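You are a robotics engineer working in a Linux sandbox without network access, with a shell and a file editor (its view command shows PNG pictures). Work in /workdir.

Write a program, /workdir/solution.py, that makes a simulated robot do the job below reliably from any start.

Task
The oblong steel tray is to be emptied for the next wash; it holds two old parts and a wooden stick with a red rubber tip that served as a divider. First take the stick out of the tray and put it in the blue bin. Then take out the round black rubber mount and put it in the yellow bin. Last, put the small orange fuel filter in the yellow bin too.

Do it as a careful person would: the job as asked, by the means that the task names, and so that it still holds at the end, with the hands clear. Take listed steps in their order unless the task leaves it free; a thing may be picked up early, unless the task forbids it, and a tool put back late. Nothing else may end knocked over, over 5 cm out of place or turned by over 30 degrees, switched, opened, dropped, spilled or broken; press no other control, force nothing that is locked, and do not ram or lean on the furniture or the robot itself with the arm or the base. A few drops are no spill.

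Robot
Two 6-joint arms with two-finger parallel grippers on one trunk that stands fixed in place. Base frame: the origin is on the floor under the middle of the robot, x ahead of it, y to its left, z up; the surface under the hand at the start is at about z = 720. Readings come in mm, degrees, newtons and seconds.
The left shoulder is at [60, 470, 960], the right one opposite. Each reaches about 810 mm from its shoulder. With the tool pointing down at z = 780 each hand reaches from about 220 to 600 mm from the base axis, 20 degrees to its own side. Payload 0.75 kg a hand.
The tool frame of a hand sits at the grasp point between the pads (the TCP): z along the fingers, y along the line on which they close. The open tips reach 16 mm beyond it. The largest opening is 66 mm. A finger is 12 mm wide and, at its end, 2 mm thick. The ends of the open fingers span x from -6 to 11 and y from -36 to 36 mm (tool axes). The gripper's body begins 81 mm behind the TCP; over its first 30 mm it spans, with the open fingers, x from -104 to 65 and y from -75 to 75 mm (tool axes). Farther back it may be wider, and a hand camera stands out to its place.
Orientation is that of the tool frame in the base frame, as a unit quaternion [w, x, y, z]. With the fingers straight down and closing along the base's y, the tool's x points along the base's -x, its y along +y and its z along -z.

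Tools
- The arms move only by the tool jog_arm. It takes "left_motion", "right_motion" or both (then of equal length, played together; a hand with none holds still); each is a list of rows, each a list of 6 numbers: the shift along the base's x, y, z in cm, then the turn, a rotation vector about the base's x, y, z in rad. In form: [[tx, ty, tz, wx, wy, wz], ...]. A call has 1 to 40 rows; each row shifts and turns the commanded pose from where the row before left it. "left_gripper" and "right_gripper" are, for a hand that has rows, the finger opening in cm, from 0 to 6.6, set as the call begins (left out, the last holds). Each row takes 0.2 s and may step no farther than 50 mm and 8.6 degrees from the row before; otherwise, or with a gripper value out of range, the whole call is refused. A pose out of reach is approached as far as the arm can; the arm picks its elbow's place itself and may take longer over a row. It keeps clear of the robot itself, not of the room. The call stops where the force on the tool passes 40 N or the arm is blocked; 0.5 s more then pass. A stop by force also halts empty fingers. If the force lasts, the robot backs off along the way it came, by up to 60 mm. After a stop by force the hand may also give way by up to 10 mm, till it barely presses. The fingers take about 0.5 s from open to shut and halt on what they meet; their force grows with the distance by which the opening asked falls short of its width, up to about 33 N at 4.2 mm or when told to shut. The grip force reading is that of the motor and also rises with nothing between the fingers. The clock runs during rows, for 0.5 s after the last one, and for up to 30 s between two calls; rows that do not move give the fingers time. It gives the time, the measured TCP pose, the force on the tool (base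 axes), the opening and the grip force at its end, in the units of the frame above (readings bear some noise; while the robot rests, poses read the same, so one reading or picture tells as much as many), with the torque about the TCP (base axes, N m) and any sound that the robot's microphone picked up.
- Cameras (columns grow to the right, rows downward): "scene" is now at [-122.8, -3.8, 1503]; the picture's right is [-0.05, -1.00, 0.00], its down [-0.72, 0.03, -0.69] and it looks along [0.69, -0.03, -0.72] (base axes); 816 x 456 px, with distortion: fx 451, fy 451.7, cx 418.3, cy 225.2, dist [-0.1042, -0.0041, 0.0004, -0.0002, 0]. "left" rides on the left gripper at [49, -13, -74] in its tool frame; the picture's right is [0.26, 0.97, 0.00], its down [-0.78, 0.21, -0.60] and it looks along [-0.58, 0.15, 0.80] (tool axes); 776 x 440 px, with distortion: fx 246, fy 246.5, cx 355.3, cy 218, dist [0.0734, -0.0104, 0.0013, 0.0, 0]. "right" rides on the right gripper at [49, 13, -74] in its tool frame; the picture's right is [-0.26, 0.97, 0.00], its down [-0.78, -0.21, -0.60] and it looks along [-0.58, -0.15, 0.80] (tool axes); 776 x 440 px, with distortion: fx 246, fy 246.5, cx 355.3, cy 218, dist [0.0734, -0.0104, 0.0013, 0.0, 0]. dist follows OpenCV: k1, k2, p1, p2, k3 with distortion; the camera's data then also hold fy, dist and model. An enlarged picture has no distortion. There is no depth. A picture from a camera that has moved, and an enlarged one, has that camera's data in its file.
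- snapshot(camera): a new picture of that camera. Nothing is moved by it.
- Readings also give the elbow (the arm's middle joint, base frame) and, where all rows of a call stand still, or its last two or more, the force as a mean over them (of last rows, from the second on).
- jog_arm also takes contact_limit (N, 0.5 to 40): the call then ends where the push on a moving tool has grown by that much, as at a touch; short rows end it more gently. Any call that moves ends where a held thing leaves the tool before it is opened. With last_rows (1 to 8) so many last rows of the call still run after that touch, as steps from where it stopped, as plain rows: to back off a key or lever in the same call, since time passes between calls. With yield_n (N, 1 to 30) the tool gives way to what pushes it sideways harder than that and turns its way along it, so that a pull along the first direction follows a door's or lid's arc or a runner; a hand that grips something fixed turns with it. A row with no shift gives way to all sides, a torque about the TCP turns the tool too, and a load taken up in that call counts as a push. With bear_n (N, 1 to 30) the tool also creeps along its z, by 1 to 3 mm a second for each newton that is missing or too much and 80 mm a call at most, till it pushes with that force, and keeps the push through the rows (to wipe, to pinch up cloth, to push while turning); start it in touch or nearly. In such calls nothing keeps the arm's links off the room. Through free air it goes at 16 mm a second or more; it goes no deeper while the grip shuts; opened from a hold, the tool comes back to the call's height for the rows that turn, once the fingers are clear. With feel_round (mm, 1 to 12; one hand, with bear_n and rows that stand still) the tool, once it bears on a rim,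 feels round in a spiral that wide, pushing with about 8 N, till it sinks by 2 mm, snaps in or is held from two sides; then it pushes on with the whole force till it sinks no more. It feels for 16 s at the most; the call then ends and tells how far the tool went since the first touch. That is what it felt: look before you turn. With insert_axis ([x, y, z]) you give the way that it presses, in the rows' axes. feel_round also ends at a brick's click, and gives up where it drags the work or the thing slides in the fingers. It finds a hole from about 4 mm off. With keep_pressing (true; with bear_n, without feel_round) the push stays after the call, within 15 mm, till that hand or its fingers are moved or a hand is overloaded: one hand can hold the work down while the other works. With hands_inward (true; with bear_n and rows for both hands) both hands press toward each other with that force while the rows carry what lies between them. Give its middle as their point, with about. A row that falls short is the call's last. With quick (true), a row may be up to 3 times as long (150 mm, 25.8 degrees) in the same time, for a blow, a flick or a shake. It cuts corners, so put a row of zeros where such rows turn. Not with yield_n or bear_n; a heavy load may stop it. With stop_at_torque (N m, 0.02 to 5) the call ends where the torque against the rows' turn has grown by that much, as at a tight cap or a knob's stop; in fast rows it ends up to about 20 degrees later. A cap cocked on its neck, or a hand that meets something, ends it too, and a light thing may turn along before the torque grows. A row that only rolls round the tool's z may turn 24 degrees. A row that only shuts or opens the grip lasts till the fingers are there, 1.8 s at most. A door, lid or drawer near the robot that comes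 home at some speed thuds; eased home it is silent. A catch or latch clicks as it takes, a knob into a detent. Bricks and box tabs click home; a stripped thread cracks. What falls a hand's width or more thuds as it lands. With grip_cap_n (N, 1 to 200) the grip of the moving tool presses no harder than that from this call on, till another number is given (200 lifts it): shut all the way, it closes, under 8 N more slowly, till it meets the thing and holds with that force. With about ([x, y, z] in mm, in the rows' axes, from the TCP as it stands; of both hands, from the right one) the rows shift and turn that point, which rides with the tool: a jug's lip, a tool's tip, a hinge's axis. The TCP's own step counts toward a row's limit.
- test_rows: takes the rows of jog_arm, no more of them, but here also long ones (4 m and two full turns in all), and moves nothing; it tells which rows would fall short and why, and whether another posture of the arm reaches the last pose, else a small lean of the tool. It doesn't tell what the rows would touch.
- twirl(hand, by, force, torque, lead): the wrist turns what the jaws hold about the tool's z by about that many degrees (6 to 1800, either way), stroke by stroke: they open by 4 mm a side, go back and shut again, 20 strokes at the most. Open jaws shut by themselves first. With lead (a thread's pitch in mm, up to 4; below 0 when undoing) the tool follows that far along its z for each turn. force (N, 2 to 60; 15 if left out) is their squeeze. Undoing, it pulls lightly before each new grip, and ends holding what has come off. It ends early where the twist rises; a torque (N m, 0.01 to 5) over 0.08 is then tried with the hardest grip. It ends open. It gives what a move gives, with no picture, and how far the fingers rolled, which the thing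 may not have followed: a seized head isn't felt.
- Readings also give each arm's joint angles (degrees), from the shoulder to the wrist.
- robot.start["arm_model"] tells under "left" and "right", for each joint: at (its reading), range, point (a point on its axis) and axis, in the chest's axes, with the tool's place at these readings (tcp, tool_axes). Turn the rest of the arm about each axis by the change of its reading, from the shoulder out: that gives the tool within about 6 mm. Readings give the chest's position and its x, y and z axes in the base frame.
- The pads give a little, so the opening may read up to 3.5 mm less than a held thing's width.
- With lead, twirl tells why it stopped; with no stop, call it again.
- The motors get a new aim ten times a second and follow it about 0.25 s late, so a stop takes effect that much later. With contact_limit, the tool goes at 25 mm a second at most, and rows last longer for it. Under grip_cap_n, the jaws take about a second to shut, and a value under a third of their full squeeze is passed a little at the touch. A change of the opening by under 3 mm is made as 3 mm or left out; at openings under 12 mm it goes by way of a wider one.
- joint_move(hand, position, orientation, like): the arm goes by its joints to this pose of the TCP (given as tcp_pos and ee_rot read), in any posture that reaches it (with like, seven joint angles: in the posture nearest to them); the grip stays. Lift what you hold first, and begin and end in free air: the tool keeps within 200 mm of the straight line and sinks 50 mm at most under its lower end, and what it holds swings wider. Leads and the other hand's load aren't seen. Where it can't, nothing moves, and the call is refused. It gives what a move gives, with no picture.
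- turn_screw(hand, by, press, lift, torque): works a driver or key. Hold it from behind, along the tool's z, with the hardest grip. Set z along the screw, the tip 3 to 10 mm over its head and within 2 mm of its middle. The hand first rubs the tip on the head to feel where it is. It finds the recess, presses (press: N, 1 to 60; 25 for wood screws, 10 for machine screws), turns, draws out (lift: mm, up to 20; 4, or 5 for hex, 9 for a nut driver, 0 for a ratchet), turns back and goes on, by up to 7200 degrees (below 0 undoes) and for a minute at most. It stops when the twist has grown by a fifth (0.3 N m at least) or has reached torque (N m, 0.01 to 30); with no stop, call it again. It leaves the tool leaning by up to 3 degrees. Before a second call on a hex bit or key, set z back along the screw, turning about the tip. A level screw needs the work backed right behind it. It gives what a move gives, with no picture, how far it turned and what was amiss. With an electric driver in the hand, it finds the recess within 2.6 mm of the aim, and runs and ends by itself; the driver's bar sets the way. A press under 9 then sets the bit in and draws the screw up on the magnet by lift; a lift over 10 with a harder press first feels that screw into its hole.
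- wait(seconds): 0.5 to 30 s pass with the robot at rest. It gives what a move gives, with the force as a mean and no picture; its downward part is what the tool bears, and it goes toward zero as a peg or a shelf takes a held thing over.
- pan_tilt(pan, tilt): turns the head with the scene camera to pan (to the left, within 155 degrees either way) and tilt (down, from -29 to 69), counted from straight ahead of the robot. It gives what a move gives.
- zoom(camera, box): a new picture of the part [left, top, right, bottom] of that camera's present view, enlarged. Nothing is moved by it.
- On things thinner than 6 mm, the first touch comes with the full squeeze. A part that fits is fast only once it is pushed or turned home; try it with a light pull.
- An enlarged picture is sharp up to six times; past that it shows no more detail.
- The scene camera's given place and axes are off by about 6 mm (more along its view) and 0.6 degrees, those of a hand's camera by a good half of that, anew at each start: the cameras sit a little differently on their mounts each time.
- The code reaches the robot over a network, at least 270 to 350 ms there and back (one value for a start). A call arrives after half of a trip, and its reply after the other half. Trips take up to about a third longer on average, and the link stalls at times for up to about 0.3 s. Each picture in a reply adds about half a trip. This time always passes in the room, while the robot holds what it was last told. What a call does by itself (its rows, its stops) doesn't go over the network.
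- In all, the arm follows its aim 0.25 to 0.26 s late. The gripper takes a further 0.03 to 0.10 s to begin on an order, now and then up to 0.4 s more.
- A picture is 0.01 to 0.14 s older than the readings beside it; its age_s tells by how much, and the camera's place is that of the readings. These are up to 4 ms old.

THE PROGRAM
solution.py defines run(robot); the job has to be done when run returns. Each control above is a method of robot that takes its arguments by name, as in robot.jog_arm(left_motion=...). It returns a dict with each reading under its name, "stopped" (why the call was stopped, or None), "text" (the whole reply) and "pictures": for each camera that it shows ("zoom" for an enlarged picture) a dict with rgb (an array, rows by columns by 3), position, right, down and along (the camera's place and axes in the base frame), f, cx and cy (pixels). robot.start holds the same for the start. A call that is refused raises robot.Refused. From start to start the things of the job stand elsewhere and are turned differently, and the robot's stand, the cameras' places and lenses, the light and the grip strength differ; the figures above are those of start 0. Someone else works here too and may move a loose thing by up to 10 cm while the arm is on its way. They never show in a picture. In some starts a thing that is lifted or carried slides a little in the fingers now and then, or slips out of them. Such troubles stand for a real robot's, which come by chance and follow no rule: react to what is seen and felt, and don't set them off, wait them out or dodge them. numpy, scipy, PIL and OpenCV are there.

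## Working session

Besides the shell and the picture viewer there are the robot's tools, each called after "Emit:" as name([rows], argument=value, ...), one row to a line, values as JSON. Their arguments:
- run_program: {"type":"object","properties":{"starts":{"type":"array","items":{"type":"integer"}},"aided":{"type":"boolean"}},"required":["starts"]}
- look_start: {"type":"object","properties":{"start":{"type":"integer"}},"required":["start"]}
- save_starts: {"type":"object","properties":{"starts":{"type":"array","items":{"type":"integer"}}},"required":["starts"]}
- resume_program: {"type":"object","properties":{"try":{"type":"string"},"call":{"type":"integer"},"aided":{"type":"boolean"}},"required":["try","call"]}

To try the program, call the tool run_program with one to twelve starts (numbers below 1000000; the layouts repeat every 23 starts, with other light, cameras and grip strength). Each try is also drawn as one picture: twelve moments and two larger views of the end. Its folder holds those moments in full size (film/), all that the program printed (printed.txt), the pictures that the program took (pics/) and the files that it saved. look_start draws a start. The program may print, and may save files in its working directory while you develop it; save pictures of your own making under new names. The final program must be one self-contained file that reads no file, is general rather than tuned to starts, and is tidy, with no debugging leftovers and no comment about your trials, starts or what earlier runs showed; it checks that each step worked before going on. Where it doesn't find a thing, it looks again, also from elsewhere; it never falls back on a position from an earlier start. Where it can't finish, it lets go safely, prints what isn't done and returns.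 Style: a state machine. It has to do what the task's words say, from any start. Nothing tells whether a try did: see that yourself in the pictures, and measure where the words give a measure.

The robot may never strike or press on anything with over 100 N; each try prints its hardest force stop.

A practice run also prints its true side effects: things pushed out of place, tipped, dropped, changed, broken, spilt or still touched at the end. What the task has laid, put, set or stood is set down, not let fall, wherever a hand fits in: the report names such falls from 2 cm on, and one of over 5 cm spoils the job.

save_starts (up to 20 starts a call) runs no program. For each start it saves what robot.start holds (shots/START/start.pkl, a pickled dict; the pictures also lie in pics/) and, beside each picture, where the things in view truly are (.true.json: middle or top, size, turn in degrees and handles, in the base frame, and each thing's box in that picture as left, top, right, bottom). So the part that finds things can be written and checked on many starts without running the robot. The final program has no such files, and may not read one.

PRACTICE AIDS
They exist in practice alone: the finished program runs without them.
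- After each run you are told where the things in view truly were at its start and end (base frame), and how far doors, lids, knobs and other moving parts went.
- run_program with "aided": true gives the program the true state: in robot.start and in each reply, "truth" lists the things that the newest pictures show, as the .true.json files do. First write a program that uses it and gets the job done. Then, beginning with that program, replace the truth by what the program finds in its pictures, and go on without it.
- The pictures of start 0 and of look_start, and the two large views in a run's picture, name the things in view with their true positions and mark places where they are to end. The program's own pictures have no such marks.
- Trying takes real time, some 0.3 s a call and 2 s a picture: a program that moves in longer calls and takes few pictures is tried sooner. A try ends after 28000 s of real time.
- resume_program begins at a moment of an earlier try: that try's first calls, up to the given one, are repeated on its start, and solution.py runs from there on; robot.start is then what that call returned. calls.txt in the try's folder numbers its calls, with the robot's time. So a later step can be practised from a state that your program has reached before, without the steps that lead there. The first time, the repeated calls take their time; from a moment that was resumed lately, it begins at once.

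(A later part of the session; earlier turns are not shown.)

View /workdir/v/m.png

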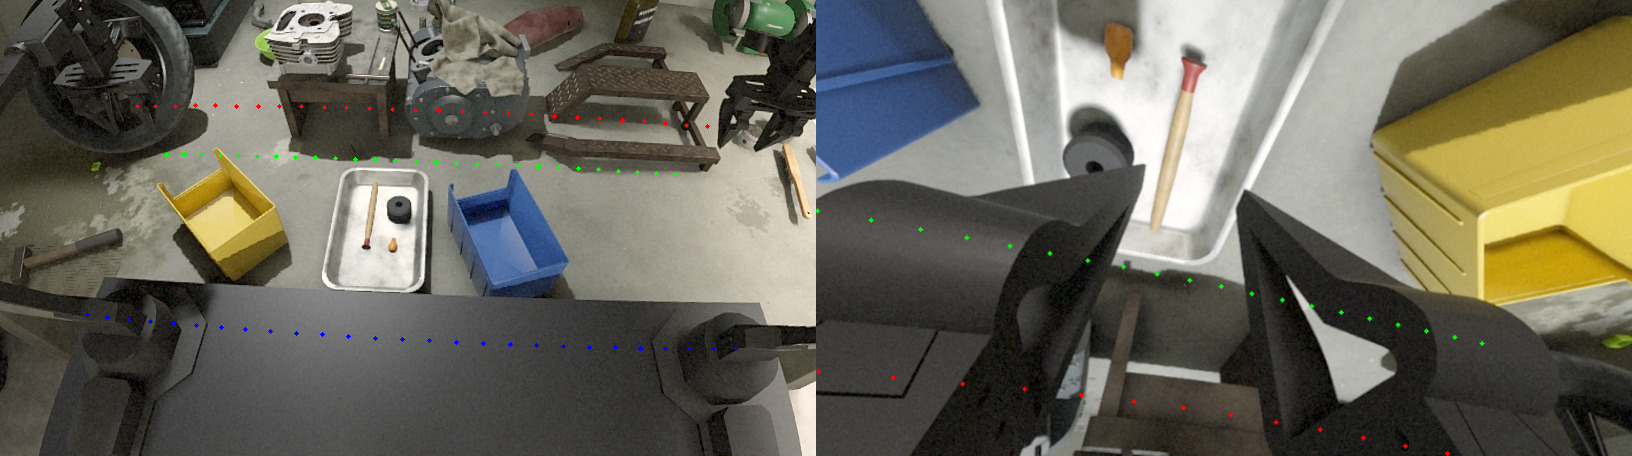

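```bash
cd /workdir && ls && wc -l src/*.py && cat build.sh && cat src/a_head.py && cat src/b_see.py
```

```text
__pycache__
binfit.py
build.sh
calib.py
col.py
data.py
dev.py
dev_drop.py
drops.py
fric.py
grid.py
harness.py
held.py
lib.py
lst.py
main.py
mont.py
pics
rect.py
runs
shots
solution.py
src
start0
sub.py
summ.py
t_fing.py
t_geo.py
t_hand.py
t_lag.py
t_lag2.py
t_plan.py
t_scene.py
t_shape.py
t_slide.py
t_spot.py
t_touch.py
v
vlog.py
   72 src/a_head.py
  303 src/b_see.py
  277 src/c_arm.py
  132 src/d_plan.py
  310 src/e_job.py
 1094 total
#!/bin/sh
cd /workdir && cat src/*.py > main.py
"""Empty the wash tray: the stick into the blue bin, then the mount and the filter into the yellow one.

The scene camera maps the tray, the bins and the things. The arm readings are off by
millimetres and degrees, so each hand finds its true pose in that map with its own camera.
Lengths are in mm and angles in radians, in the base frame unless said otherwise.
"""
from functools import partial

import cv2
import numpy as np
from scipy.spatial.transform import Rotation

TABLE = 720.0
FLOOR = 724.0                     # inside the tray or a bin
BENCH = np.array([[200.0, -620.0], [720.0, 700.0]])
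UP = np.array([0.0, 0.0, 1.0])
DEGREE = np.pi / 180

rng = np.random.default_rng(0)


# ---------------------------------------------------------------- geometry

def unit(v):
    return v / (np.linalg.norm(v, axis=-1, keepdims=True) + 1e-9)


def dot(a, b):
    return (a * b).sum(-1)


def turn(vector):
    return Rotation.from_rotvec(vector).as_matrix()


def turn_vector(matrix):
    return Rotation.from_matrix(matrix).as_rotvec()


def turn_z(angle):
    return turn(np.multiply.outer(angle, UP))


def wrap(angle):
    return (angle + np.pi) % (2 * np.pi) - np.pi


def carried(points, origin, axes):
    """Points given in one frame, or in a batch of frames, as points of the base frame."""
    return points @ np.swapaxes(axes, -1, -2) + origin[..., None, :]


def at_height(xy, z):
    return np.concatenate([xy, np.broadcast_to(z, xy.shape[:-1])[..., None]], -1)


def lattice(*ranges):
    return np.stack(np.meshgrid(*ranges, indexing="ij"), -1).reshape(-1, len(ranges)).astype(float)


def maximise(score, seeds, spread, rounds=24, size=300, keep=30):
    """Evolve a batch of guesses; returns the best one and its score."""
    guesses, marks = seeds, np.concatenate([score(part) for part in np.array_split(seeds, len(seeds) // 1000 + 1)])
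    for k in range(rounds):
        order = np.argsort(-marks)[:keep]
        a, b, c = guesses[order][rng.integers(len(order), size=(3, size))]
        noise = rng.normal(size=a.shape) * spread * 0.03 ** (k / rounds) * rng.random((size, 1))
        fresh = a + noise + (b - c) * rng.uniform(-0.8, 0.9, (size, 1)).clip(0)
        guesses, marks = np.vstack([guesses[order], fresh]), np.r_[marks[order], score(fresh)]
    return guesses[marks.argmax()], marks.max()


# ---------------------------------------------------------------- pictures

def ramp(value, zero, one):
    return np.clip((value - zero) / (one - zero), 0, 1)


def colour_cast(rgb):
    """The tint that a camera gives to grey surfaces."""
    pixels = cv2.blur(rgb, (5, 5))[::4, ::4].reshape(-1, 3).astype(np.float32)
    top, low = pixels.max(1), pixels.min(1)
    grey = pixels[(top - low < 0.25 * top) & (top > 60) & (top < 240)]
    return np.median(grey / grey.mean(1, keepdims=True), 0) if len(grey) > 100 else np.ones(3, np.float32)


class View:
    """A picture as layers that are high where a colour is, and the camera that took it."""

    def __init__(self, picture, cast):
        self.eye = np.array(picture["position"], float)
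        self.axes = turn(turn_vector(np.array([picture["right"], picture["down"], picture["along"]]).T))
        self.lens = np.array([[picture["f"], 0, picture["cx"]],
                              [0, picture.get("fy", picture["f"]), picture["cy"]], [0, 0, 1.0]])
        self.dist = np.array(picture.get("dist", np.zeros(5)), float)
        self.rgb = picture["rgb"]
        rgb = cv2.GaussianBlur(self.rgb.astype(np.float32), (0, 0), 1.0) / cast
        hue, _, value = cv2.split(cv2.cvtColor(rgb, cv2.COLOR_RGB2HSV))
        purity = (value - rgb.min(2)) / (value + 6)
        hue = np.where(hue > 300, hue - 360, hue)
        light, red, green = np.log(rgb.mean(2) + 6), np.log(rgb[..., 0] + 6), np.log(rgb[..., 1] + 6)
        glow = red - green + 0.3 * (red - 5.4)      # yellow turns brown in the shade, but does not glow
        self.layers = {
            "light": light,
            "dark": -light - 0.5 * ramp(purity, 0.4, 0.7),
            "steel": ramp(value, 110, 190) * ramp(purity, 0.25, 0.15),
            "black": ramp(value, 135, 95) * ramp(purity, 0.65, 0.45),
            "blue": ramp(abs(hue - 224), 26, 18) * ramp(purity, 0.25, 0.45),
            "yellow": ramp(abs(hue - 47), 20, 13) * ramp(purity + 0.2 * ramp(value, 190, 240), 0.35, 0.55),
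            "wood": ramp(abs(hue - 20), 36, 26) * ramp(purity, 0.1, 0.3),
            "red": ramp(abs(hue), 22, 12) * ramp(purity, 0.25, 0.45),
            "orange": ramp(hue, 12, 20) * ramp(glow, 0.1, 0.28) * ramp(purity, 0.3, 0.58),
        }

    def project(self, points):
        """Pixels of points; NaN for those that the lens cannot take in."""
        x, y, z = np.moveaxis(((points - self.eye) @ self.axes).astype(np.float32), -1, 0)
        z = np.where((z > 5) & (x * x + y * y < 4.5 * z * z), z, np.nan)
        x, y = x / z, y / z
        k1, k2, p1, p2 = self.dist[:4].astype(np.float32)
        r2 = x * x + y * y
        swell = 1 + r2 * (k1 + k2 * r2) + 2 * (p1 * y + p2 * x)
        (fx, _, cx), (_, fy, cy) = self.lens[:2].astype(np.float32)
        return np.stack([fx * (x * swell + p2 * r2) + cx, fy * (y * swell + p1 * r2) + cy], -1)

    def sample(self, layer, points):
        """The layer where a batch of point sets shows; NaN where they are out of sight."""
        pixels = np.nan_to_num(self.project(points), nan=-9.0)
        return cv2.remap(self.layers[layer], pixels, None, cv2.INTER_LINEAR, borderValue=np.nan)

    def contrast(self, layer, points, normals, reaches, full=1.0):
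        """Up to 1 where the layer falls by `full` across an outline, probed at these distances in turn."""
        step = np.resize(reaches, points.shape[-2])[:, None] * normals
        return np.clip((self.sample(layer, points - step) - self.sample(layer, points + step)) / full, -0.5, 1)

    def scatter(self, layer, height, region, count):
        """Level poses (x, y, angle) in a region, drawn from where the layer is high."""
        spots = rng.uniform(*region, (100, 600, 2))
        weights = np.nan_to_num(self.sample(layer, at_height(spots, height))).ravel().astype(float) + 1e-6
        picks = rng.choice(weights.size, count, p=weights / weights.sum())
        return np.c_[spots.reshape(-1, 2)[picks], rng.uniform(-np.pi, np.pi, count)]

    def hide(self, points, margin):
        """Blank out the hull of these points, widened by some pixels."""
        pixels = self.project(points)
        pixels = pixels[np.isfinite(pixels[:, 0])]
        if len(pixels) > 2:
            hull = cv2.convexHull(pixels).astype(np.int32)
            mask = cv2.fillConvexPoly(np.zeros(self.rgb.shape[:2], np.uint8), hull, 1)
            cv2.polylines(mask, [hull], True, 1, 2 * margin)
            for layer in self.layers.values():
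                layer[mask > 0] = np.nan

    def move(self, old, new):
        """Carry the camera along from one pose of what bears it to another."""
        change = new[1] @ old[1].T
        self.eye, self.axes = new[0] + change @ (self.eye - old[0]), change @ self.axes


def seen_mean(values, least=1):
    """Mean of what was seen; fewer than `least` seen values are made up with zeros."""
    return np.nansum(values, -1) / np.maximum(np.isfinite(values).sum(-1), least)


# ---------------------------------------------------------------- what stands on the bench

class Vessel:
    """The tray or a bin. Its pose is (x, y, angle), with its own y axis along its length."""

    pose, contents = None, ()

    def frame(self, poses=None):
        poses = self.pose if poses is None else poses
        return at_height(poses[..., :2], TABLE), turn_z(poses[..., 2])

    def local(self, points):
        origin, axes = self.frame()
        return (points - origin) @ axes

    def holds(self, point):
        return bool((abs(self.local(point)[:2]) < self.HALF).all())

    def region(self):
        corners = carried(lattice([-1, 1], [-1, 1], [0]) * [*self.HALF, 0], *self.frame())[:, :2]
        return np.array([corners.min(0), corners.max(0)])

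    def rate(self, view, poses):
        """Near 1 where its outline and its colour are both in the picture."""
        frame = self.frame(poses)
        points, normals = self.outline(frame, view.eye)
        drawn = np.isfinite(points[..., 0]).sum(-1)
        inside = view.sample(self.layer, carried(self.INSIDE, *frame))
        return np.nansum(self.match(view, points, normals), -1) / drawn + 0.3 * seen_mean(inside, 10)

    def find(self, view):
        """Its best fit on the bench, as (mark, pose)."""
        score = partial(self.rate, view)
        known = self.pose is not None
        seeds = view.scatter(self.layer, TABLE + self.HEIGHT / 2, BENCH, 5000)
        if known:
            seeds[0] = self.pose
        rough = maximise(score, seeds, [20, 20, 0.3])[0]
        spread = np.array([12, 12, 0.06])
        fits = [maximise(score, rough + UP * flip + rng.normal(size=(1000, 3)) * spread, spread / 2, rounds=14)
                for flip in np.arange(4) * np.pi]
        pose, mark = max(fits, key=lambda fit: fit[1] + (0.05 * np.cos(fit[0][2] - self.pose[2]) if known else 0))
        return mark, pose

    def differs_from(self, pose):
        change = self.pose - pose
        return np.linalg.norm(change[:2]) > 10 or abs(wrap(2 * change[2])) / 2 > 5 * DEGREE

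    def settle(self, pose):
        """Take a new pose, together with what has been put into it."""
        spots = [self.local(thing.centre) for thing in self.contents]
        self.pose = pose
        for thing, spot in zip(self.contents, spots):
            thing.centre = carried(spot, *self.frame())[0]


class Tray(Vessel):
    name, layer = "tray", "steel"
    HALF, HEIGHT, CORNER = np.array([100.0, 155.5]), 42.0, 34.0
    INSIDE = lattice(np.linspace(-55, 55, 4), np.linspace(-100, 100, 6), [20])

    def outline(self, frame, eye):
        """The outer edge of the rim, and the normals there."""
        angles = np.linspace(0, 2 * np.pi, 160, endpoint=False)
        around = np.c_[np.cos(angles), np.sin(angles)] * self.HALF * 1.2
        core = np.clip(around, self.CORNER - self.HALF, self.HALF - self.CORNER)
        normals = unit(around - core)
        points = at_height(core + normals * self.CORNER, self.HEIGHT - 1)
        return carried(points, *frame), at_height(normals, 0) @ np.swapaxes(frame[1], -1, -2)

    def match(self, view, points, normals):
        """The rim is a band that is lighter than what lies on either side of it."""
        outer = view.contrast("light", points, normals, [1.5, 3, 5, 2, 7, 30], 0.4)
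        inner = view.contrast("light", points - 9 * normals, -normals, [2, 4.5], 0.3)
        return 0.65 * outer + 0.35 * inner

    def walls(self, local):
        """Height of its walls at these points of its own frame; 0 where there is none."""
        gap = np.linalg.norm(np.maximum(abs(local[..., :2]) - (self.HALF - self.CORNER), 0), axis=-1) - self.CORNER
        return np.where((gap < 0) & (gap > -24), TABLE + self.HEIGHT * ramp(gap, -25, -10), 0)


class Bin(Vessel):
    """An open box whose front wall, toward its own -y, is cut down to a lip."""

    HALF, HEIGHT, LIP = np.array([75.0, 116.0]), 125.0, 67.0
    INSIDE = lattice([-45, 0, 45], np.linspace(-70, 90, 4), [25, 95])

    def __init__(self, colour):
        self.name, self.layer = colour + " bin", colour
        cube = [[np.roll(v, along) for v in ([t, a, b], [0, a, 0], [0, 0, b])]
                for along, count in enumerate((8, 12, 6)) for a, b in lattice([-1, 1], [-1, 1])
                for t in np.linspace(-0.88, 0.88, count)]
        spots, *self.faces = np.array(cube).transpose(1, 0, 2)
        x, y, z = spots.T
        z = np.where((y == -1) & (z == 1), self.LIP, (z + 1) / 2 * self.HEIGHT)
        width, rear, front = (np.interp(z, [0, self.LIP, self.HEIGHT], sizes)
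                              for sizes in ([71, 73, 75], [114.5, 115.5, 116.5], [113, 115, 110]))
        self.edges = np.c_[x * width, (y + 1) / 2 * (front + rear) - front, z]

    def outline(self, frame, eye):
        """Points on the edges that bound it as seen from the eye; NaN on the other edges."""
        points = carried(self.edges, *frame)
        a, b = (face @ np.swapaxes(frame[1], -1, -2) for face in self.faces)
        toward_a, toward_b = dot(a, eye - points)[..., None], dot(b, eye - points)[..., None]
        normals = unit(a * abs(toward_b) + b * abs(toward_a))
        return np.where(toward_a * toward_b < 0, points, np.nan), normals

    def match(self, view, points, normals):
        return view.contrast(self.layer, points, normals, [2, 4, 9, 3, 18])

    def walls(self, local):
        x, y = abs(local[..., 0]), local[..., 1]
        within = (x < self.HALF[0]) & (abs(y) < self.HALF[1])
        full = (x > self.HALF[0] - 6) | (y > self.HALF[1] - 13)
        return within * np.where(full, TABLE + self.HEIGHT, (y < 8 - self.HALF[1]) * (TABLE + self.LIP))


class Thing:
    """A turned body: `profile` lists its radius along its axis. It lies, or stands on an end."""

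    def __init__(self, name, target, profile, grips, layer, body, sure, full=1.0, tip=None, bore=None):
        self.name, self.target, self.grips, self.sure = name, target, grips, sure
        self.layer, self.body, self.full, self.tip, self.bore = layer, body, full, tip, bore
        self.stations, self.radii = np.array(profile, float).T
        self.length, self.radius = np.ptp(self.stations), self.radii.max()
        self.centre = self.axis = None

    def radius_at(self, station):
        return np.interp(station, self.stations, self.radii)

    @property
    def standing(self):
        return abs(self.axis[2]) > 0.7

    def resting(self, poses, standing):
        """Centres and axes for level poses (x, y, angle)."""
        if standing:
            return at_height(poses[..., :2], FLOOR + self.length / 2), np.broadcast_to(UP, poses.shape)
        return at_height(poses[..., :2], FLOOR + self.radius - 1), turn_z(poses[..., 2])[..., 0]

    def surface(self, centre, axis):
        """Points all over it."""
        side = unit(np.cross(axis, [0.3, 0.5, 0.8]))
        stations = np.linspace(*self.stations[[0, -1]], int(self.length / 6) + 1)
        station, angle, depth = lattice(stations, np.arange(8) * np.pi / 4, [1] if self.radius < 15 else [0.5, 1]).T
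        radius = self.radius_at(station) * depth
        local = np.c_[station, radius * np.cos(angle), radius * np.sin(angle)]
        return carried(local, centre, np.stack([axis, side, np.cross(axis, side)], -1))

    def outline(self, centres, axes, eye):
        """Points that bound it as seen from the eye, and the normals there, for a batch of poses."""
        centres, axes = centres[:, None], axes[:, None]
        toward = unit(eye - centres)
        side = unit(np.cross(axes, toward))
        count = 32 if self.radius > 15 else 12
        angles = (np.arange(count)[:, None] + 0.5) * 2 * np.pi / count
        around = np.cos(angles) * side + np.sin(angles) * np.cross(toward, side)
        along = dot(around, axes)[..., None]
        ring = (along * self.stations + np.sqrt(1.0001 - along ** 2) * self.radii).argmax(-1)[..., None]
        points = [centres + self.stations[ring] * axes + self.radii[ring] * unit(around - along * axes)]
        normals = [around]
        stations = np.linspace(self.stations[0] + 4, self.stations[-1] - 4, 5 + int(self.length / 16))[:, None]
        for sign in (1, -1):
            points.append(centres + stations * axes + sign * self.radius_at(stations) * side)
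            normals.append(np.broadcast_to(sign * side, points[-1].shape))
        if self.bore:
            radial = np.cos(angles[::2]) * side + np.sin(angles[::2]) * np.cross(axes, side)
            points.append(centres + np.sign(dot(axes, toward))[..., None] * axes * self.length / 2 + self.bore * radial)
            normals.append(radial)
        return np.concatenate(points, 1), np.concatenate(normals, 1)

    def match(self, view, centres, axes):
        """Near 1 where its outline and its colours are both in the picture."""
        points, normals = self.outline(centres, axes, view.eye)
        edges = view.contrast(self.layer, points, normals, [1.2, 2.5, 5], self.full)
        inside = view.sample(self.body, centres[:, None] + 0.6 * (points - centres[:, None]))
        least = (0.6 if self.tip else 0.9) * points.shape[1]
        mark = 0.7 * seen_mean(edges, least) + 0.3 * seen_mean(inside, least)
        if self.tip:
            stations = self.stations[0] + np.array([[3], [8], [13], [18], [28], [34]])
            tint = view.sample(self.tip, centres[:, None] + stations * axes[:, None])
            mark += 0.15 * (seen_mean(tint[:, :4]) - seen_mean(tint[:, 4:]))
        return mark

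    def find(self, view, region):
        """Its best fit in a region, as (mark, centre, axis)."""
        fits = []
        squat = self.length < 2 * self.radius
        for standing in {False, squat}:
            def score(poses):
                astray = np.linalg.norm(poses[:, :2] - poses[:, :2].clip(*region), axis=1)
                return self.match(view, *self.resting(poses, standing)) - 0.01 * astray

            seeds = view.scatter(self.body, FLOOR + self.radius, region, 4000)
            pose, mark = maximise(score, seeds, [8, 8, 15 / self.length])
            fits.append((mark - 0.08 * (standing != squat), *self.resting(pose, standing)))
        return max(fits, key=lambda fit: fit[0])


def things_of_the_job(blue, yellow):
    return [
        Thing("stick", blue, grips=(-50, 50), layer="wood", body="wood", tip="red", sure=0.7,
              profile=[(-90, 10.5), (-86, 10), (-82, 6.5), (-66, 6), (-10, 8), (40, 8), (86, 5), (90, 3)]),
        Thing("rubber mount", yellow, grips=(0, 0), layer="dark", body="black", full=0.3, bore=7.5, sure=0.7,
              profile=[(-20, 23.5), (-16.5, 27), (16.5, 27), (20, 23.5)]),
        Thing("fuel filter", yellow, grips=(-7, -4), layer="orange", body="orange", full=0.7, sure=0.66,
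              profile=[(-16, 6), (-12, 9.5), (1, 9.5), (6, 5.5), (16, 4.5)]),
    ]
```

```bash
cd /workdir && cat src/c_arm.py && cat src/d_plan.py
```

```text
# ---------------------------------------------------------------- the arms

WIDEST = 66.0
TIP = 16.0                        # fingertips beyond the TCP
WRIST = 200.0                     # wrist behind the TCP
REACH = 580.0                     # shoulder to wrist, with the elbow still bent
TWIST = 165 * DEGREE              # of the hand against the arm
HOVER = TABLE + Bin.HEIGHT + 35   # what is above this clears everything that stands here

HAND_BODY = np.vstack([
    lattice(np.linspace(-25, 28, 5), np.linspace(-75, 75, 13), [-81]),       # rail
    lattice([-25, 28], [-75, 75], [-107]),
    lattice([42, 53, 65], np.linspace(-25, 25, 5), [-68]),                   # camera
    lattice(np.linspace(-108, -38, 7), [-25, -8, 8, 25], [-103]),            # motor
    lattice([-108, 65], [-25, 25], [-145]),
])
FINGER_PARTS = [                  # convex parts of the finger on the tool's +y side, shut
    np.array([[-3, 0, 16], [7, 0.5, 16], [15, 16, -22], [-25, 7, -48], [-33, 9, -72], [0, 16, -50]]),
    lattice(np.linspace(-30, 15, 10), np.linspace(14, 70, 15), np.linspace(-80, -26, 14)),
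]


def finger_points(opening):
    """Points around both fingers in tool axes, for one opening or a batch of them."""
    z, x, outer, side = lattice([16, 6, -6, -20, -36, -53], [-1, 1], [0, 1], [-1, 1]).T
    back = (TIP - z) / 69
    y = side * (np.asarray(opening)[..., None] / 2 + outer * (2 + 23 * back))
    return np.stack(np.broadcast_arrays(x * (6 + 19 * back), y, z), -1)


def finger_edges(opening, eye):
    """Points on the outline of the fingertips and the normals there, in tool axes."""
    points, normals = [], []
    for side in (1, -1):
        corners = np.array([[-19, 4.7, -30], [-3, 0, 16], [7, 0.5, 16], [12.4, 12, -10], [0, 4, -5]])
        corners = (corners + [0, opening / 2, 0]) * [1, side, 1]
        for a, b, count in zip(corners[:3], corners[1:4], (14, 6, 14)):
            line = np.linspace(a, b, count + 2)[1:-1]
            normal = unit(np.cross(b - a, line - eye))
            points.append(line)
            normals.append(normal * np.sign(dot(normal, line - corners[4]))[:, None])
    return np.vstack(points), np.vstack(normals)


def hand_axes(yaw, roll=0.0, pitch=0.0):
    """Tool axes with the fingers down and the camera looking toward `yaw`, rolled and pitched from there."""
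    ahead, across = np.eye(3)[:2]
    lean = turn(np.multiply.outer(roll, ahead)) @ turn(np.multiply.outer(pitch, across))
    return turn_z(yaw) @ lean @ np.diag([-1.0, 1.0, -1.0])


class Setback(Exception):
    """A step did not work out; the job backs off and takes stock."""


class Arm:
    """Moves in true poses: it makes up for the errors of its readings and the slack of its joints."""

    JOINTS = [0, 1, 3, 4, 5, 6]
    SLACK = np.array([0.17, 1.15, 0.35, 0.2, 0.28, 0.22]) * DEGREE
    LENS_SHIFTS = lattice(*[np.arange(-8, 8.1)] * 3)

    def __init__(self, robot, side):
        self.robot, self.side = robot, side
        model, chest = robot.start["arm_model"][side], np.array(robot.start["chest position"])
        self.home = np.array(model["at"])[self.JOINTS] * DEGREE
        self.pivots = np.array(model["point"])[self.JOINTS] + chest
        self.spindles = unit(np.array(model["axis"])[self.JOINTS])
        self.home_pose = np.array(model["tcp"]) + chest, turn(turn_vector(np.array(model["tool_axes"]).T))
        self.shoulder = self.pivots[1]
        self.cast = colour_cast(robot.start["pictures"][side]["rgb"])
        self.lead = np.zeros(6)                          # how far the motors' aims are into the slack
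        self.shift, self.skew = np.zeros(3), np.eye(3)   # from the read pose to the true one
        self.sighted_at = None
        self.lens_marks = -0.002 * (self.LENS_SHIFTS ** 2).sum(1)
        self.load = None                                 # (thing, centre, axis) in tool axes
        self.squeezing = False
        self.take(robot.start)

    def take(self, reply):
        w, x, y, z = reply[self.side + "_ee_rot"]
        self.read = np.array(reply[self.side + "_tcp_pos"], float), Rotation.from_quat([x, y, z, w]).as_matrix()
        self.opening, self.lift = reply[self.side + "_opening"], reply[self.side + "_contact_force"][2]
        self.joints = self.solve(*self.read, np.array(reply[self.side + "_joint angles"])[self.JOINTS] * DEGREE)

    @property
    def pose(self):
        return self.read[0] + self.shift, self.skew @ self.read[1]

    def forward(self, joints):
        """TCP, tool axes and Jacobian at these joint angles."""
        axes, origin, pivots, spindles = np.eye(3), np.zeros(3), [], []
        for pivot, spindle, angle in zip(self.pivots, self.spindles, joints - self.home):
            pivots.append(axes @ pivot + origin)
            spindles.append(axes @ spindle)
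            axes = axes @ turn(spindle * angle)
            origin = pivots[-1] - axes @ pivot
        tcp = axes @ self.home_pose[0] + origin
        return tcp, axes @ self.home_pose[1], np.hstack([np.cross(spindles, tcp - pivots), spindles]).T

    def bearing(self, tcp, axes):
        """For read poses: the distance and azimuth of the wrist from the shoulder, and the hand's twist."""
        arm = tcp - WRIST * axes[..., 2] - self.shoulder
        azimuth = np.arctan2(arm[..., 1], arm[..., 0])
        return np.linalg.norm(arm, axis=-1), azimuth, wrap(np.arctan2(-axes[..., 1, 0], -axes[..., 0, 0]) - azimuth)

    def solve(self, tcp, axes, joints=None):
        """Joint angles for a read pose, with the elbow up and the wrist unflipped."""
        if joints is None:
            (_, azimuth, twist), (_, azimuth0, twist0) = self.bearing(tcp, axes), self.bearing(*self.home_pose)
            joints = self.home.copy()
            joints[[0, 5]] += np.sign(self.spindles[[0, 5], 2]) * [azimuth - azimuth0, twist - twist0]
        for _ in range(40):
            here, here_axes, jacobian = self.forward(joints)
            error = np.r_[tcp - here, turn_vector(axes @ here_axes.T)]
            change = np.linalg.lstsq(jacobian, error, rcond=None)[0]
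            joints = joints + change * min(1, 0.2 / (abs(change).max() + 1e-12))
            if abs(change).max() < 1e-6:
                break
        return joints

    def strain(self, tcp, axes):
        """What a batch of true poses costs this arm in reach, twist and lean."""
        distance, _, twist = self.bearing(tcp - self.shift, self.skew.T @ axes)
        lean = np.arccos(np.clip(-axes[..., 2, 2], -1, 1)) / DEGREE
        return (0.002 * np.maximum(distance - 530, 0) ** 2 + 2 * np.maximum(distance - REACH + 6, 0)
                + np.maximum(250 - distance, 0) + 0.5 * abs(twist) + 200 * np.maximum(abs(twist) - TWIST + 0.15, 0)
                + 0.01 * lean ** 2)

    def jog(self, rows, **options):
        for part in np.array_split(rows, (len(rows) + 39) // 40):
            try:
                reply = self.robot.jog_arm(**{self.side + "_motion": part.tolist()}, **options)
            except self.robot.Refused as refusal:
                raise Setback(f"a move was refused ({refusal})") from refusal
            self.take(reply)
            if reply["stopped"]:
                break
        return reply

    def stroke(self, tcp, axes, speed):
        """One straight move toward a true pose, as far as the arm reaches; returns what is left of the way.

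        The speed is in mm a row. The first row only takes up the slack of the joints that turn back.
        """
        tcp, axes = tcp - self.shift, self.skew.T @ axes
        arm = tcp - WRIST * axes[:, 2] - self.shoulder
        tcp = tcp - unit(arm * [1, 1, 0]) * max(np.linalg.norm(arm) - REACH, 0)
        before = self.joints
        gap = self.solve(tcp, axes) - before
        lead = self.SLACK * np.clip(gap / (0.12 * DEGREE), -1, 1)
        start, end = self.forward(before + lead)[0], self.forward(before + lead + gap)[0]

        def steps(shares):
            path = [(start + t * (end - start), self.forward(before + lead + t * gap)[1]) for t in shares]
            path = [self.forward(before + self.lead)[:2], *path]
            return np.array([np.r_[(b[0] - a[0]) / 10, turn_vector(b[1] @ a[1].T)] for a, b in zip(path, path[1:])])

        swing = 10 * np.linalg.norm(steps(np.linspace(0, 1, 11))[1:, 3:], axis=1).max()
        shares = np.linspace(0, 1, int(1.5 * max(np.linalg.norm(end - start) / speed, swing / 0.13)) + 2)
        reply = self.jog(steps(shares ** 2 * (3 - 2 * shares)))
        moved = self.joints - before
        self.lead = np.where(abs(moved) > 0.3 * DEGREE, np.sign(moved) * self.SLACK,
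                             np.clip(lead + gap - moved, -self.SLACK, self.SLACK))
        if reply["stopped"]:
            self.lead = np.zeros(6)
            # On a stretched arm the joints' friction alone can read as a hard push.
            friction = "force" in reply["stopped"] and self.bearing(*self.read)[0] > 550 and end[2] > start[2] - 5
            if not friction:
                raise Setback(f"the {self.side} arm {reply['stopped']}")
        return tcp - self.read[0]

    def move(self, tcp, axes, speed=30, within=6.0):
        """Stroke toward a pose till the hand is that near to it across, and 10 mm in height."""
        for _ in range(4):
            left = self.stroke(tcp, axes, speed)
            if abs(left[2]) < 10:
                if np.linalg.norm(left[:2]) < within:
                    return
                tcp = np.r_[tcp[:2], self.pose[0][2]]
        if np.linalg.norm(left) > 30:
            raise Setback(f"the {self.side} arm does not get where it is sent")

    def touch_down(self, tcp, axes):
        """Sink toward a pose in short steps, till the hand is there or is borne up, and then ease off."""
        behind, friction = 0.0, np.inf
        for _ in range(20):
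            height = self.pose[0][2]
            step = min(3.5, height - tcp[2])
            if step < 1.5:
                return
            self.stroke(np.r_[tcp[:2], height - step], axes, 3)
            sunk = height - self.pose[0][2]
            if sunk > 0.5 * step:
                behind, friction = 0.0, min(friction, self.lift)
            else:
                behind += step - sunk
            if self.lift > friction + (4 if behind else 8) or behind > 6:
                break
        self.stroke(self.pose[0] + UP, self.pose[1], 5)

    def set_fingers(self, opening):
        self.load, self.squeezing = None, opening == 0
        self.jog(np.zeros((4, 6)), **{self.side + "_gripper": min(opening, WIDEST) / 10})

    @property
    def holding(self):
        return self.load is not None and self.opening > self.load[0].radii.min()

    def held(self):
        """Points all over the load, in tool axes."""
        return self.load[0].surface(*self.load[1:]) if self.load else np.zeros((0, 3))

    def raised(self, tcp, axes, level=HOVER):
        """The TCP straight above this one at which the fingers and the load are over a level."""
        lowest = carried(np.vstack([finger_points(self.opening), self.held()]), tcp, axes)[:, 2].min()
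        return tcp + UP * max(level - lowest, 0)

    def rise(self):
        tcp, axes = self.pose
        if self.raised(tcp, axes)[2] > tcp[2] + 10:
            self.move(self.raised(tcp, axes), axes, speed=20, within=15)

    def park(self):
        """Stand aside, out of the scene camera's way and the other arm's."""
        spot = self.shoulder + [270, 0, 110]
        if np.linalg.norm(self.pose[0] - spot) > 60:
            self.rise()
            self.move(spot, hand_axes(0.0), speed=40, within=30)

    def look(self, vessels):
        """A picture from the hand, which also tells where the camera sits and where the hand truly is."""
        view = View(self.robot.snapshot(camera=self.side)["pictures"][self.side], self.cast)
        tcp, axes = self.read
        if not self.load and self.opening > 25:
            points, normals = finger_edges(self.opening, (view.eye - tcp) @ axes)
            shifted = carried(points - self.LENS_SHIFTS[:, None], tcp, axes)
            self.lens_marks += seen_mean(view.contrast("dark", shifted, normals @ axes.T, [0.5, 0.9, 1.5], 0.8))
        weights = np.exp((self.lens_marks - self.lens_marks.max()) / 0.03)
        view.eye = view.eye + axes @ (weights @ self.LENS_SHIFTS) / weights.sum()
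        for side in (1, -1):
            for part in FINGER_PARTS:
                view.hide(carried((part + [0, self.opening / 2, 0]) * [1, side, 1], tcp, axes), 4)
        view.move(self.read, self.pose)
        self.sight(view, vessels)
        return view

    def sight(self, view, vessels):
        """Correct the hand's pose, and the view with it, till the vessels' outlines fit the picture."""
        tcp, axes = before = self.pose
        if self.sighted_at is None:
            doubt = np.repeat([9.0, 3.5 * DEGREE], 3)
        else:
            travel = min(np.linalg.norm(tcp - self.sighted_at[0]) / 250
                         + np.linalg.norm(turn_vector(axes @ self.sighted_at[1].T)) / 2, 1)
            doubt = np.repeat([2.5 + 5 * travel, (0.6 + 1.0 * travel) * DEGREE], 3)
        landmarks = []
        for vessel in vessels:
            points, normals = vessel.outline(vessel.frame(), view.eye)
            drawn = np.isfinite(points[:, 0])
            landmarks.append((vessel, points[drawn] - tcp, normals[drawn]))

        def score(errors):
            turns = turn(errors[:, 3:])
            marks = [vessel.match(view, (points - errors[:, None, :3]) @ turns + tcp, normals @ turns)
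                     for vessel, points, normals in landmarks]
            return np.nansum(np.hstack(marks), 1) - 0.7 * ((errors / doubt) ** 2).sum(1)

        fits = [maximise(score, rng.normal(size=(2000, 6)) * doubt, doubt / 2, rounds=30)
                for _ in range(4 if self.sighted_at is None else 2)]
        error, self.mark = max(fits, key=lambda fit: fit[1])
        if self.mark > 15:
            self.shift, self.skew = self.shift + error[:3], turn(error[3:]) @ self.skew
            self.sighted_at = self.pose
            view.move(before, self.pose)


# ---------------------------------------------------------------- planning

class Relief:
    """Heights of the walls and things on the bench, each map widened by one of several margins."""

    CELL, ORIGIN, SHAPE = 2.0, np.array([0.0, -850.0]), (475, 850)
    MARGINS, WEIGHTS = (2, 4, 8, 12, 18, 24), (60, 10, 6, 3, 1.5, 0.7)

    def __init__(self, vessels, things):
        cells = at_height(lattice(*map(np.arange, self.SHAPE)) * self.CELL + self.ORIGIN, 0)
        heights = np.max([vessel.walls(vessel.local(cells)) for vessel in vessels], 0)
        heights = heights.reshape(self.SHAPE).astype(np.float32)
        for thing in things:
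            points = thing.surface(thing.centre, thing.axis)
            hull = cv2.convexHull(np.column_stack(self.cell(points)[::-1]).astype(np.int32))
            heights = np.maximum(heights, cv2.fillConvexPoly(np.zeros_like(heights), hull, float(points[:, 2].max())))
        discs = [cv2.getStructuringElement(cv2.MORPH_ELLIPSE, (2 * int(margin / self.CELL) + 1,) * 2)
                 for margin in self.MARGINS]
        self.maps = np.stack([cv2.dilate(heights, disc) for disc in discs], -1)

    def cell(self, points):
        index = np.rint((points[..., :2] - self.ORIGIN) / self.CELL).astype(int).clip(0, np.subtract(self.SHAPE, 1))
        return index[..., 0], index[..., 1]

    def cost(self, points):
        """What it costs to lower each of a batch of point sets into place from straight above."""
        depth = (self.maps[self.cell(points)] - points[..., 2:].astype(np.float32)).max(-2)
        scraping = ramp(depth, -7, 7) ** 2 + 0.004 * np.maximum(depth, 0)
        return scraping @ self.WEIGHTS + 0.1 * np.maximum(points[..., 0].max(-1) - BENCH[1, 0] + 70, 0)


def cheapest(cost, low, high):
    """The settings between these bounds that cost least, and that cost."""
    low, high = np.array(low, float), np.array(high, float)
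    best, mark = maximise(lambda x: -cost(x.clip(low, high)), rng.uniform(low, high, (5000, len(low))),
                          (high - low) / 5, rounds=24, size=500, keep=50)
    return best.clip(low, high), -mark


def hand_cost(arm, relief, tcp, axes, opening):
    fingers, body = carried(finger_points(opening), tcp, axes), carried(HAND_BODY, tcp, axes)
    return arm.strain(tcp, axes) + relief.cost(np.concatenate([fingers, body], -2))


class Pick:
    """A way to grip a thing. Settings: yaw, roll, pitch, station along its axis, spare opening."""

    def __init__(self, arm, thing, relief):
        self.arm, self.thing = arm, thing
        self.settings, self.cost = cheapest(
            lambda x: self.rate(arm, thing, relief, x, thing.centre, thing.axis), *self.bounds(thing))

    @staticmethod
    def bounds(thing):
        return [-3.5, -0.25, -0.6, thing.grips[0], 10], [3.5, 0.25, 0.6, thing.grips[1], 26]

    @staticmethod
    def shape(thing, settings, centre, axis):
        """TCP, tool axes, opening, and how far the tips reach past the thing's middle."""
        yaw, roll, pitch, station, spare = settings.T
        if not thing.standing:
            heading = np.arctan2(axis[..., 1], axis[..., 0])
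            yaw = heading + np.pi * np.rint((yaw - heading) / np.pi)
        axes = hand_axes(yaw, roll, pitch)
        opening = np.minimum(2 * thing.radius_at(station) + spare, WIDEST)
        corner = 6 * abs(axes[..., 2, 0]) + (opening / 2 + 2) * abs(axes[..., 2, 1])
        depth = np.minimum((centre[..., 2] - FLOOR - corner) / -axes[..., 2, 2], 11)
        return centre + station[..., None] * axis + (depth - TIP)[..., None] * axes[..., 2], axes, opening, depth

    @classmethod
    def rate(cls, arm, thing, relief, settings, centre, axis):
        tcp, axes, opening, depth = cls.shape(thing, settings, centre, axis)
        _, roll, _, station, spare = settings.T
        cost = hand_cost(arm, relief, tcp, axes, opening) + 0.15 * (26 - spare) + 3 * np.maximum(6.5 - depth, 0)
        cost += (0.3 if thing.standing else 0.02) * (roll / DEGREE) ** 2
        if thing.tip:
            # The hand cannot follow a long thing into a bin: held off its middle, one end can dip to the floor.
            cost += 0.2 * abs(abs(station) - 45)
        return cost

    @property
    def grip(self):
        return self.shape(self.thing, self.settings, self.thing.centre, self.thing.axis)

    def holds_good(self, relief):
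        cost = self.rate(self.arm, self.thing, relief, self.settings, self.thing.centre, self.thing.axis)
        return cost < self.cost + 12


class Place:
    """A way to set the load down in a vessel, if need be where `taker` can pick it up.

    Settings: x and y of the load and yaw of the hand, all in the vessel's frame, roll, pitch.
    """

    def __init__(self, arm, vessel, relief, taker=None):
        self.arm, self.vessel, self.taker = arm, vessel, taker
        thing, centre, axis = arm.load
        self.opening = min(arm.opening + 16, WIDEST)
        room = vessel.HALF - 20
        low, high = [*-room, -3.5, -0.25, -0.6], [*room, 3.5, 0.25, 0.6]
        if taker:
            low, high = np.hstack([[low, high], Pick.bounds(thing)])

        def rate(settings):
            tcp, axes = self.shape(settings)
            middle, direction = tcp + axes @ centre, axes @ axis
            heading = np.arctan2(direction[:, 1], direction[:, 0])
            rest = thing.resting(np.c_[middle[:, :2], heading], thing.standing)
            fall = np.maximum(middle[:, 2] - rest[0][:, 2], 0)
            cost = hand_cost(arm, relief, tcp, axes, self.opening) + relief.cost(carried(arm.held(), tcp, axes))
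            cost += 0.3 * fall + np.maximum(fall - 15, 0) + 0.01 * np.linalg.norm(settings[:, :2], axis=1)
            cost += 0.6 * abs(arm.bearing(tcp, axes)[2] - arm.bearing(*arm.pose)[2])
            if thing.standing:
                cost += 0.03 * (np.arccos(abs(direction[:, 2]).clip(0, 1)) / DEGREE) ** 2
            return cost + (Pick.rate(taker, thing, relief, settings[:, 5:], *rest) if taker else 0)

        self.settings, self.cost = cheapest(rate, low, high)

    def shape(self, settings):
        """The pose at which the load or a fingertip just meets the floor."""
        origin, frame = self.vessel.frame()
        axes = frame @ hand_axes(*settings.T[2:5])
        points = np.vstack([self.arm.held(), finger_points(self.opening)])
        spot = origin + at_height(settings[..., :2], 0) @ frame.T - axes @ self.arm.load[1]
        return at_height(spot[..., :2], FLOOR - (axes[..., 2, :] @ points.T).min(-1)), axes

    @property
    def pose(self):
        return self.shape(self.settings)
```

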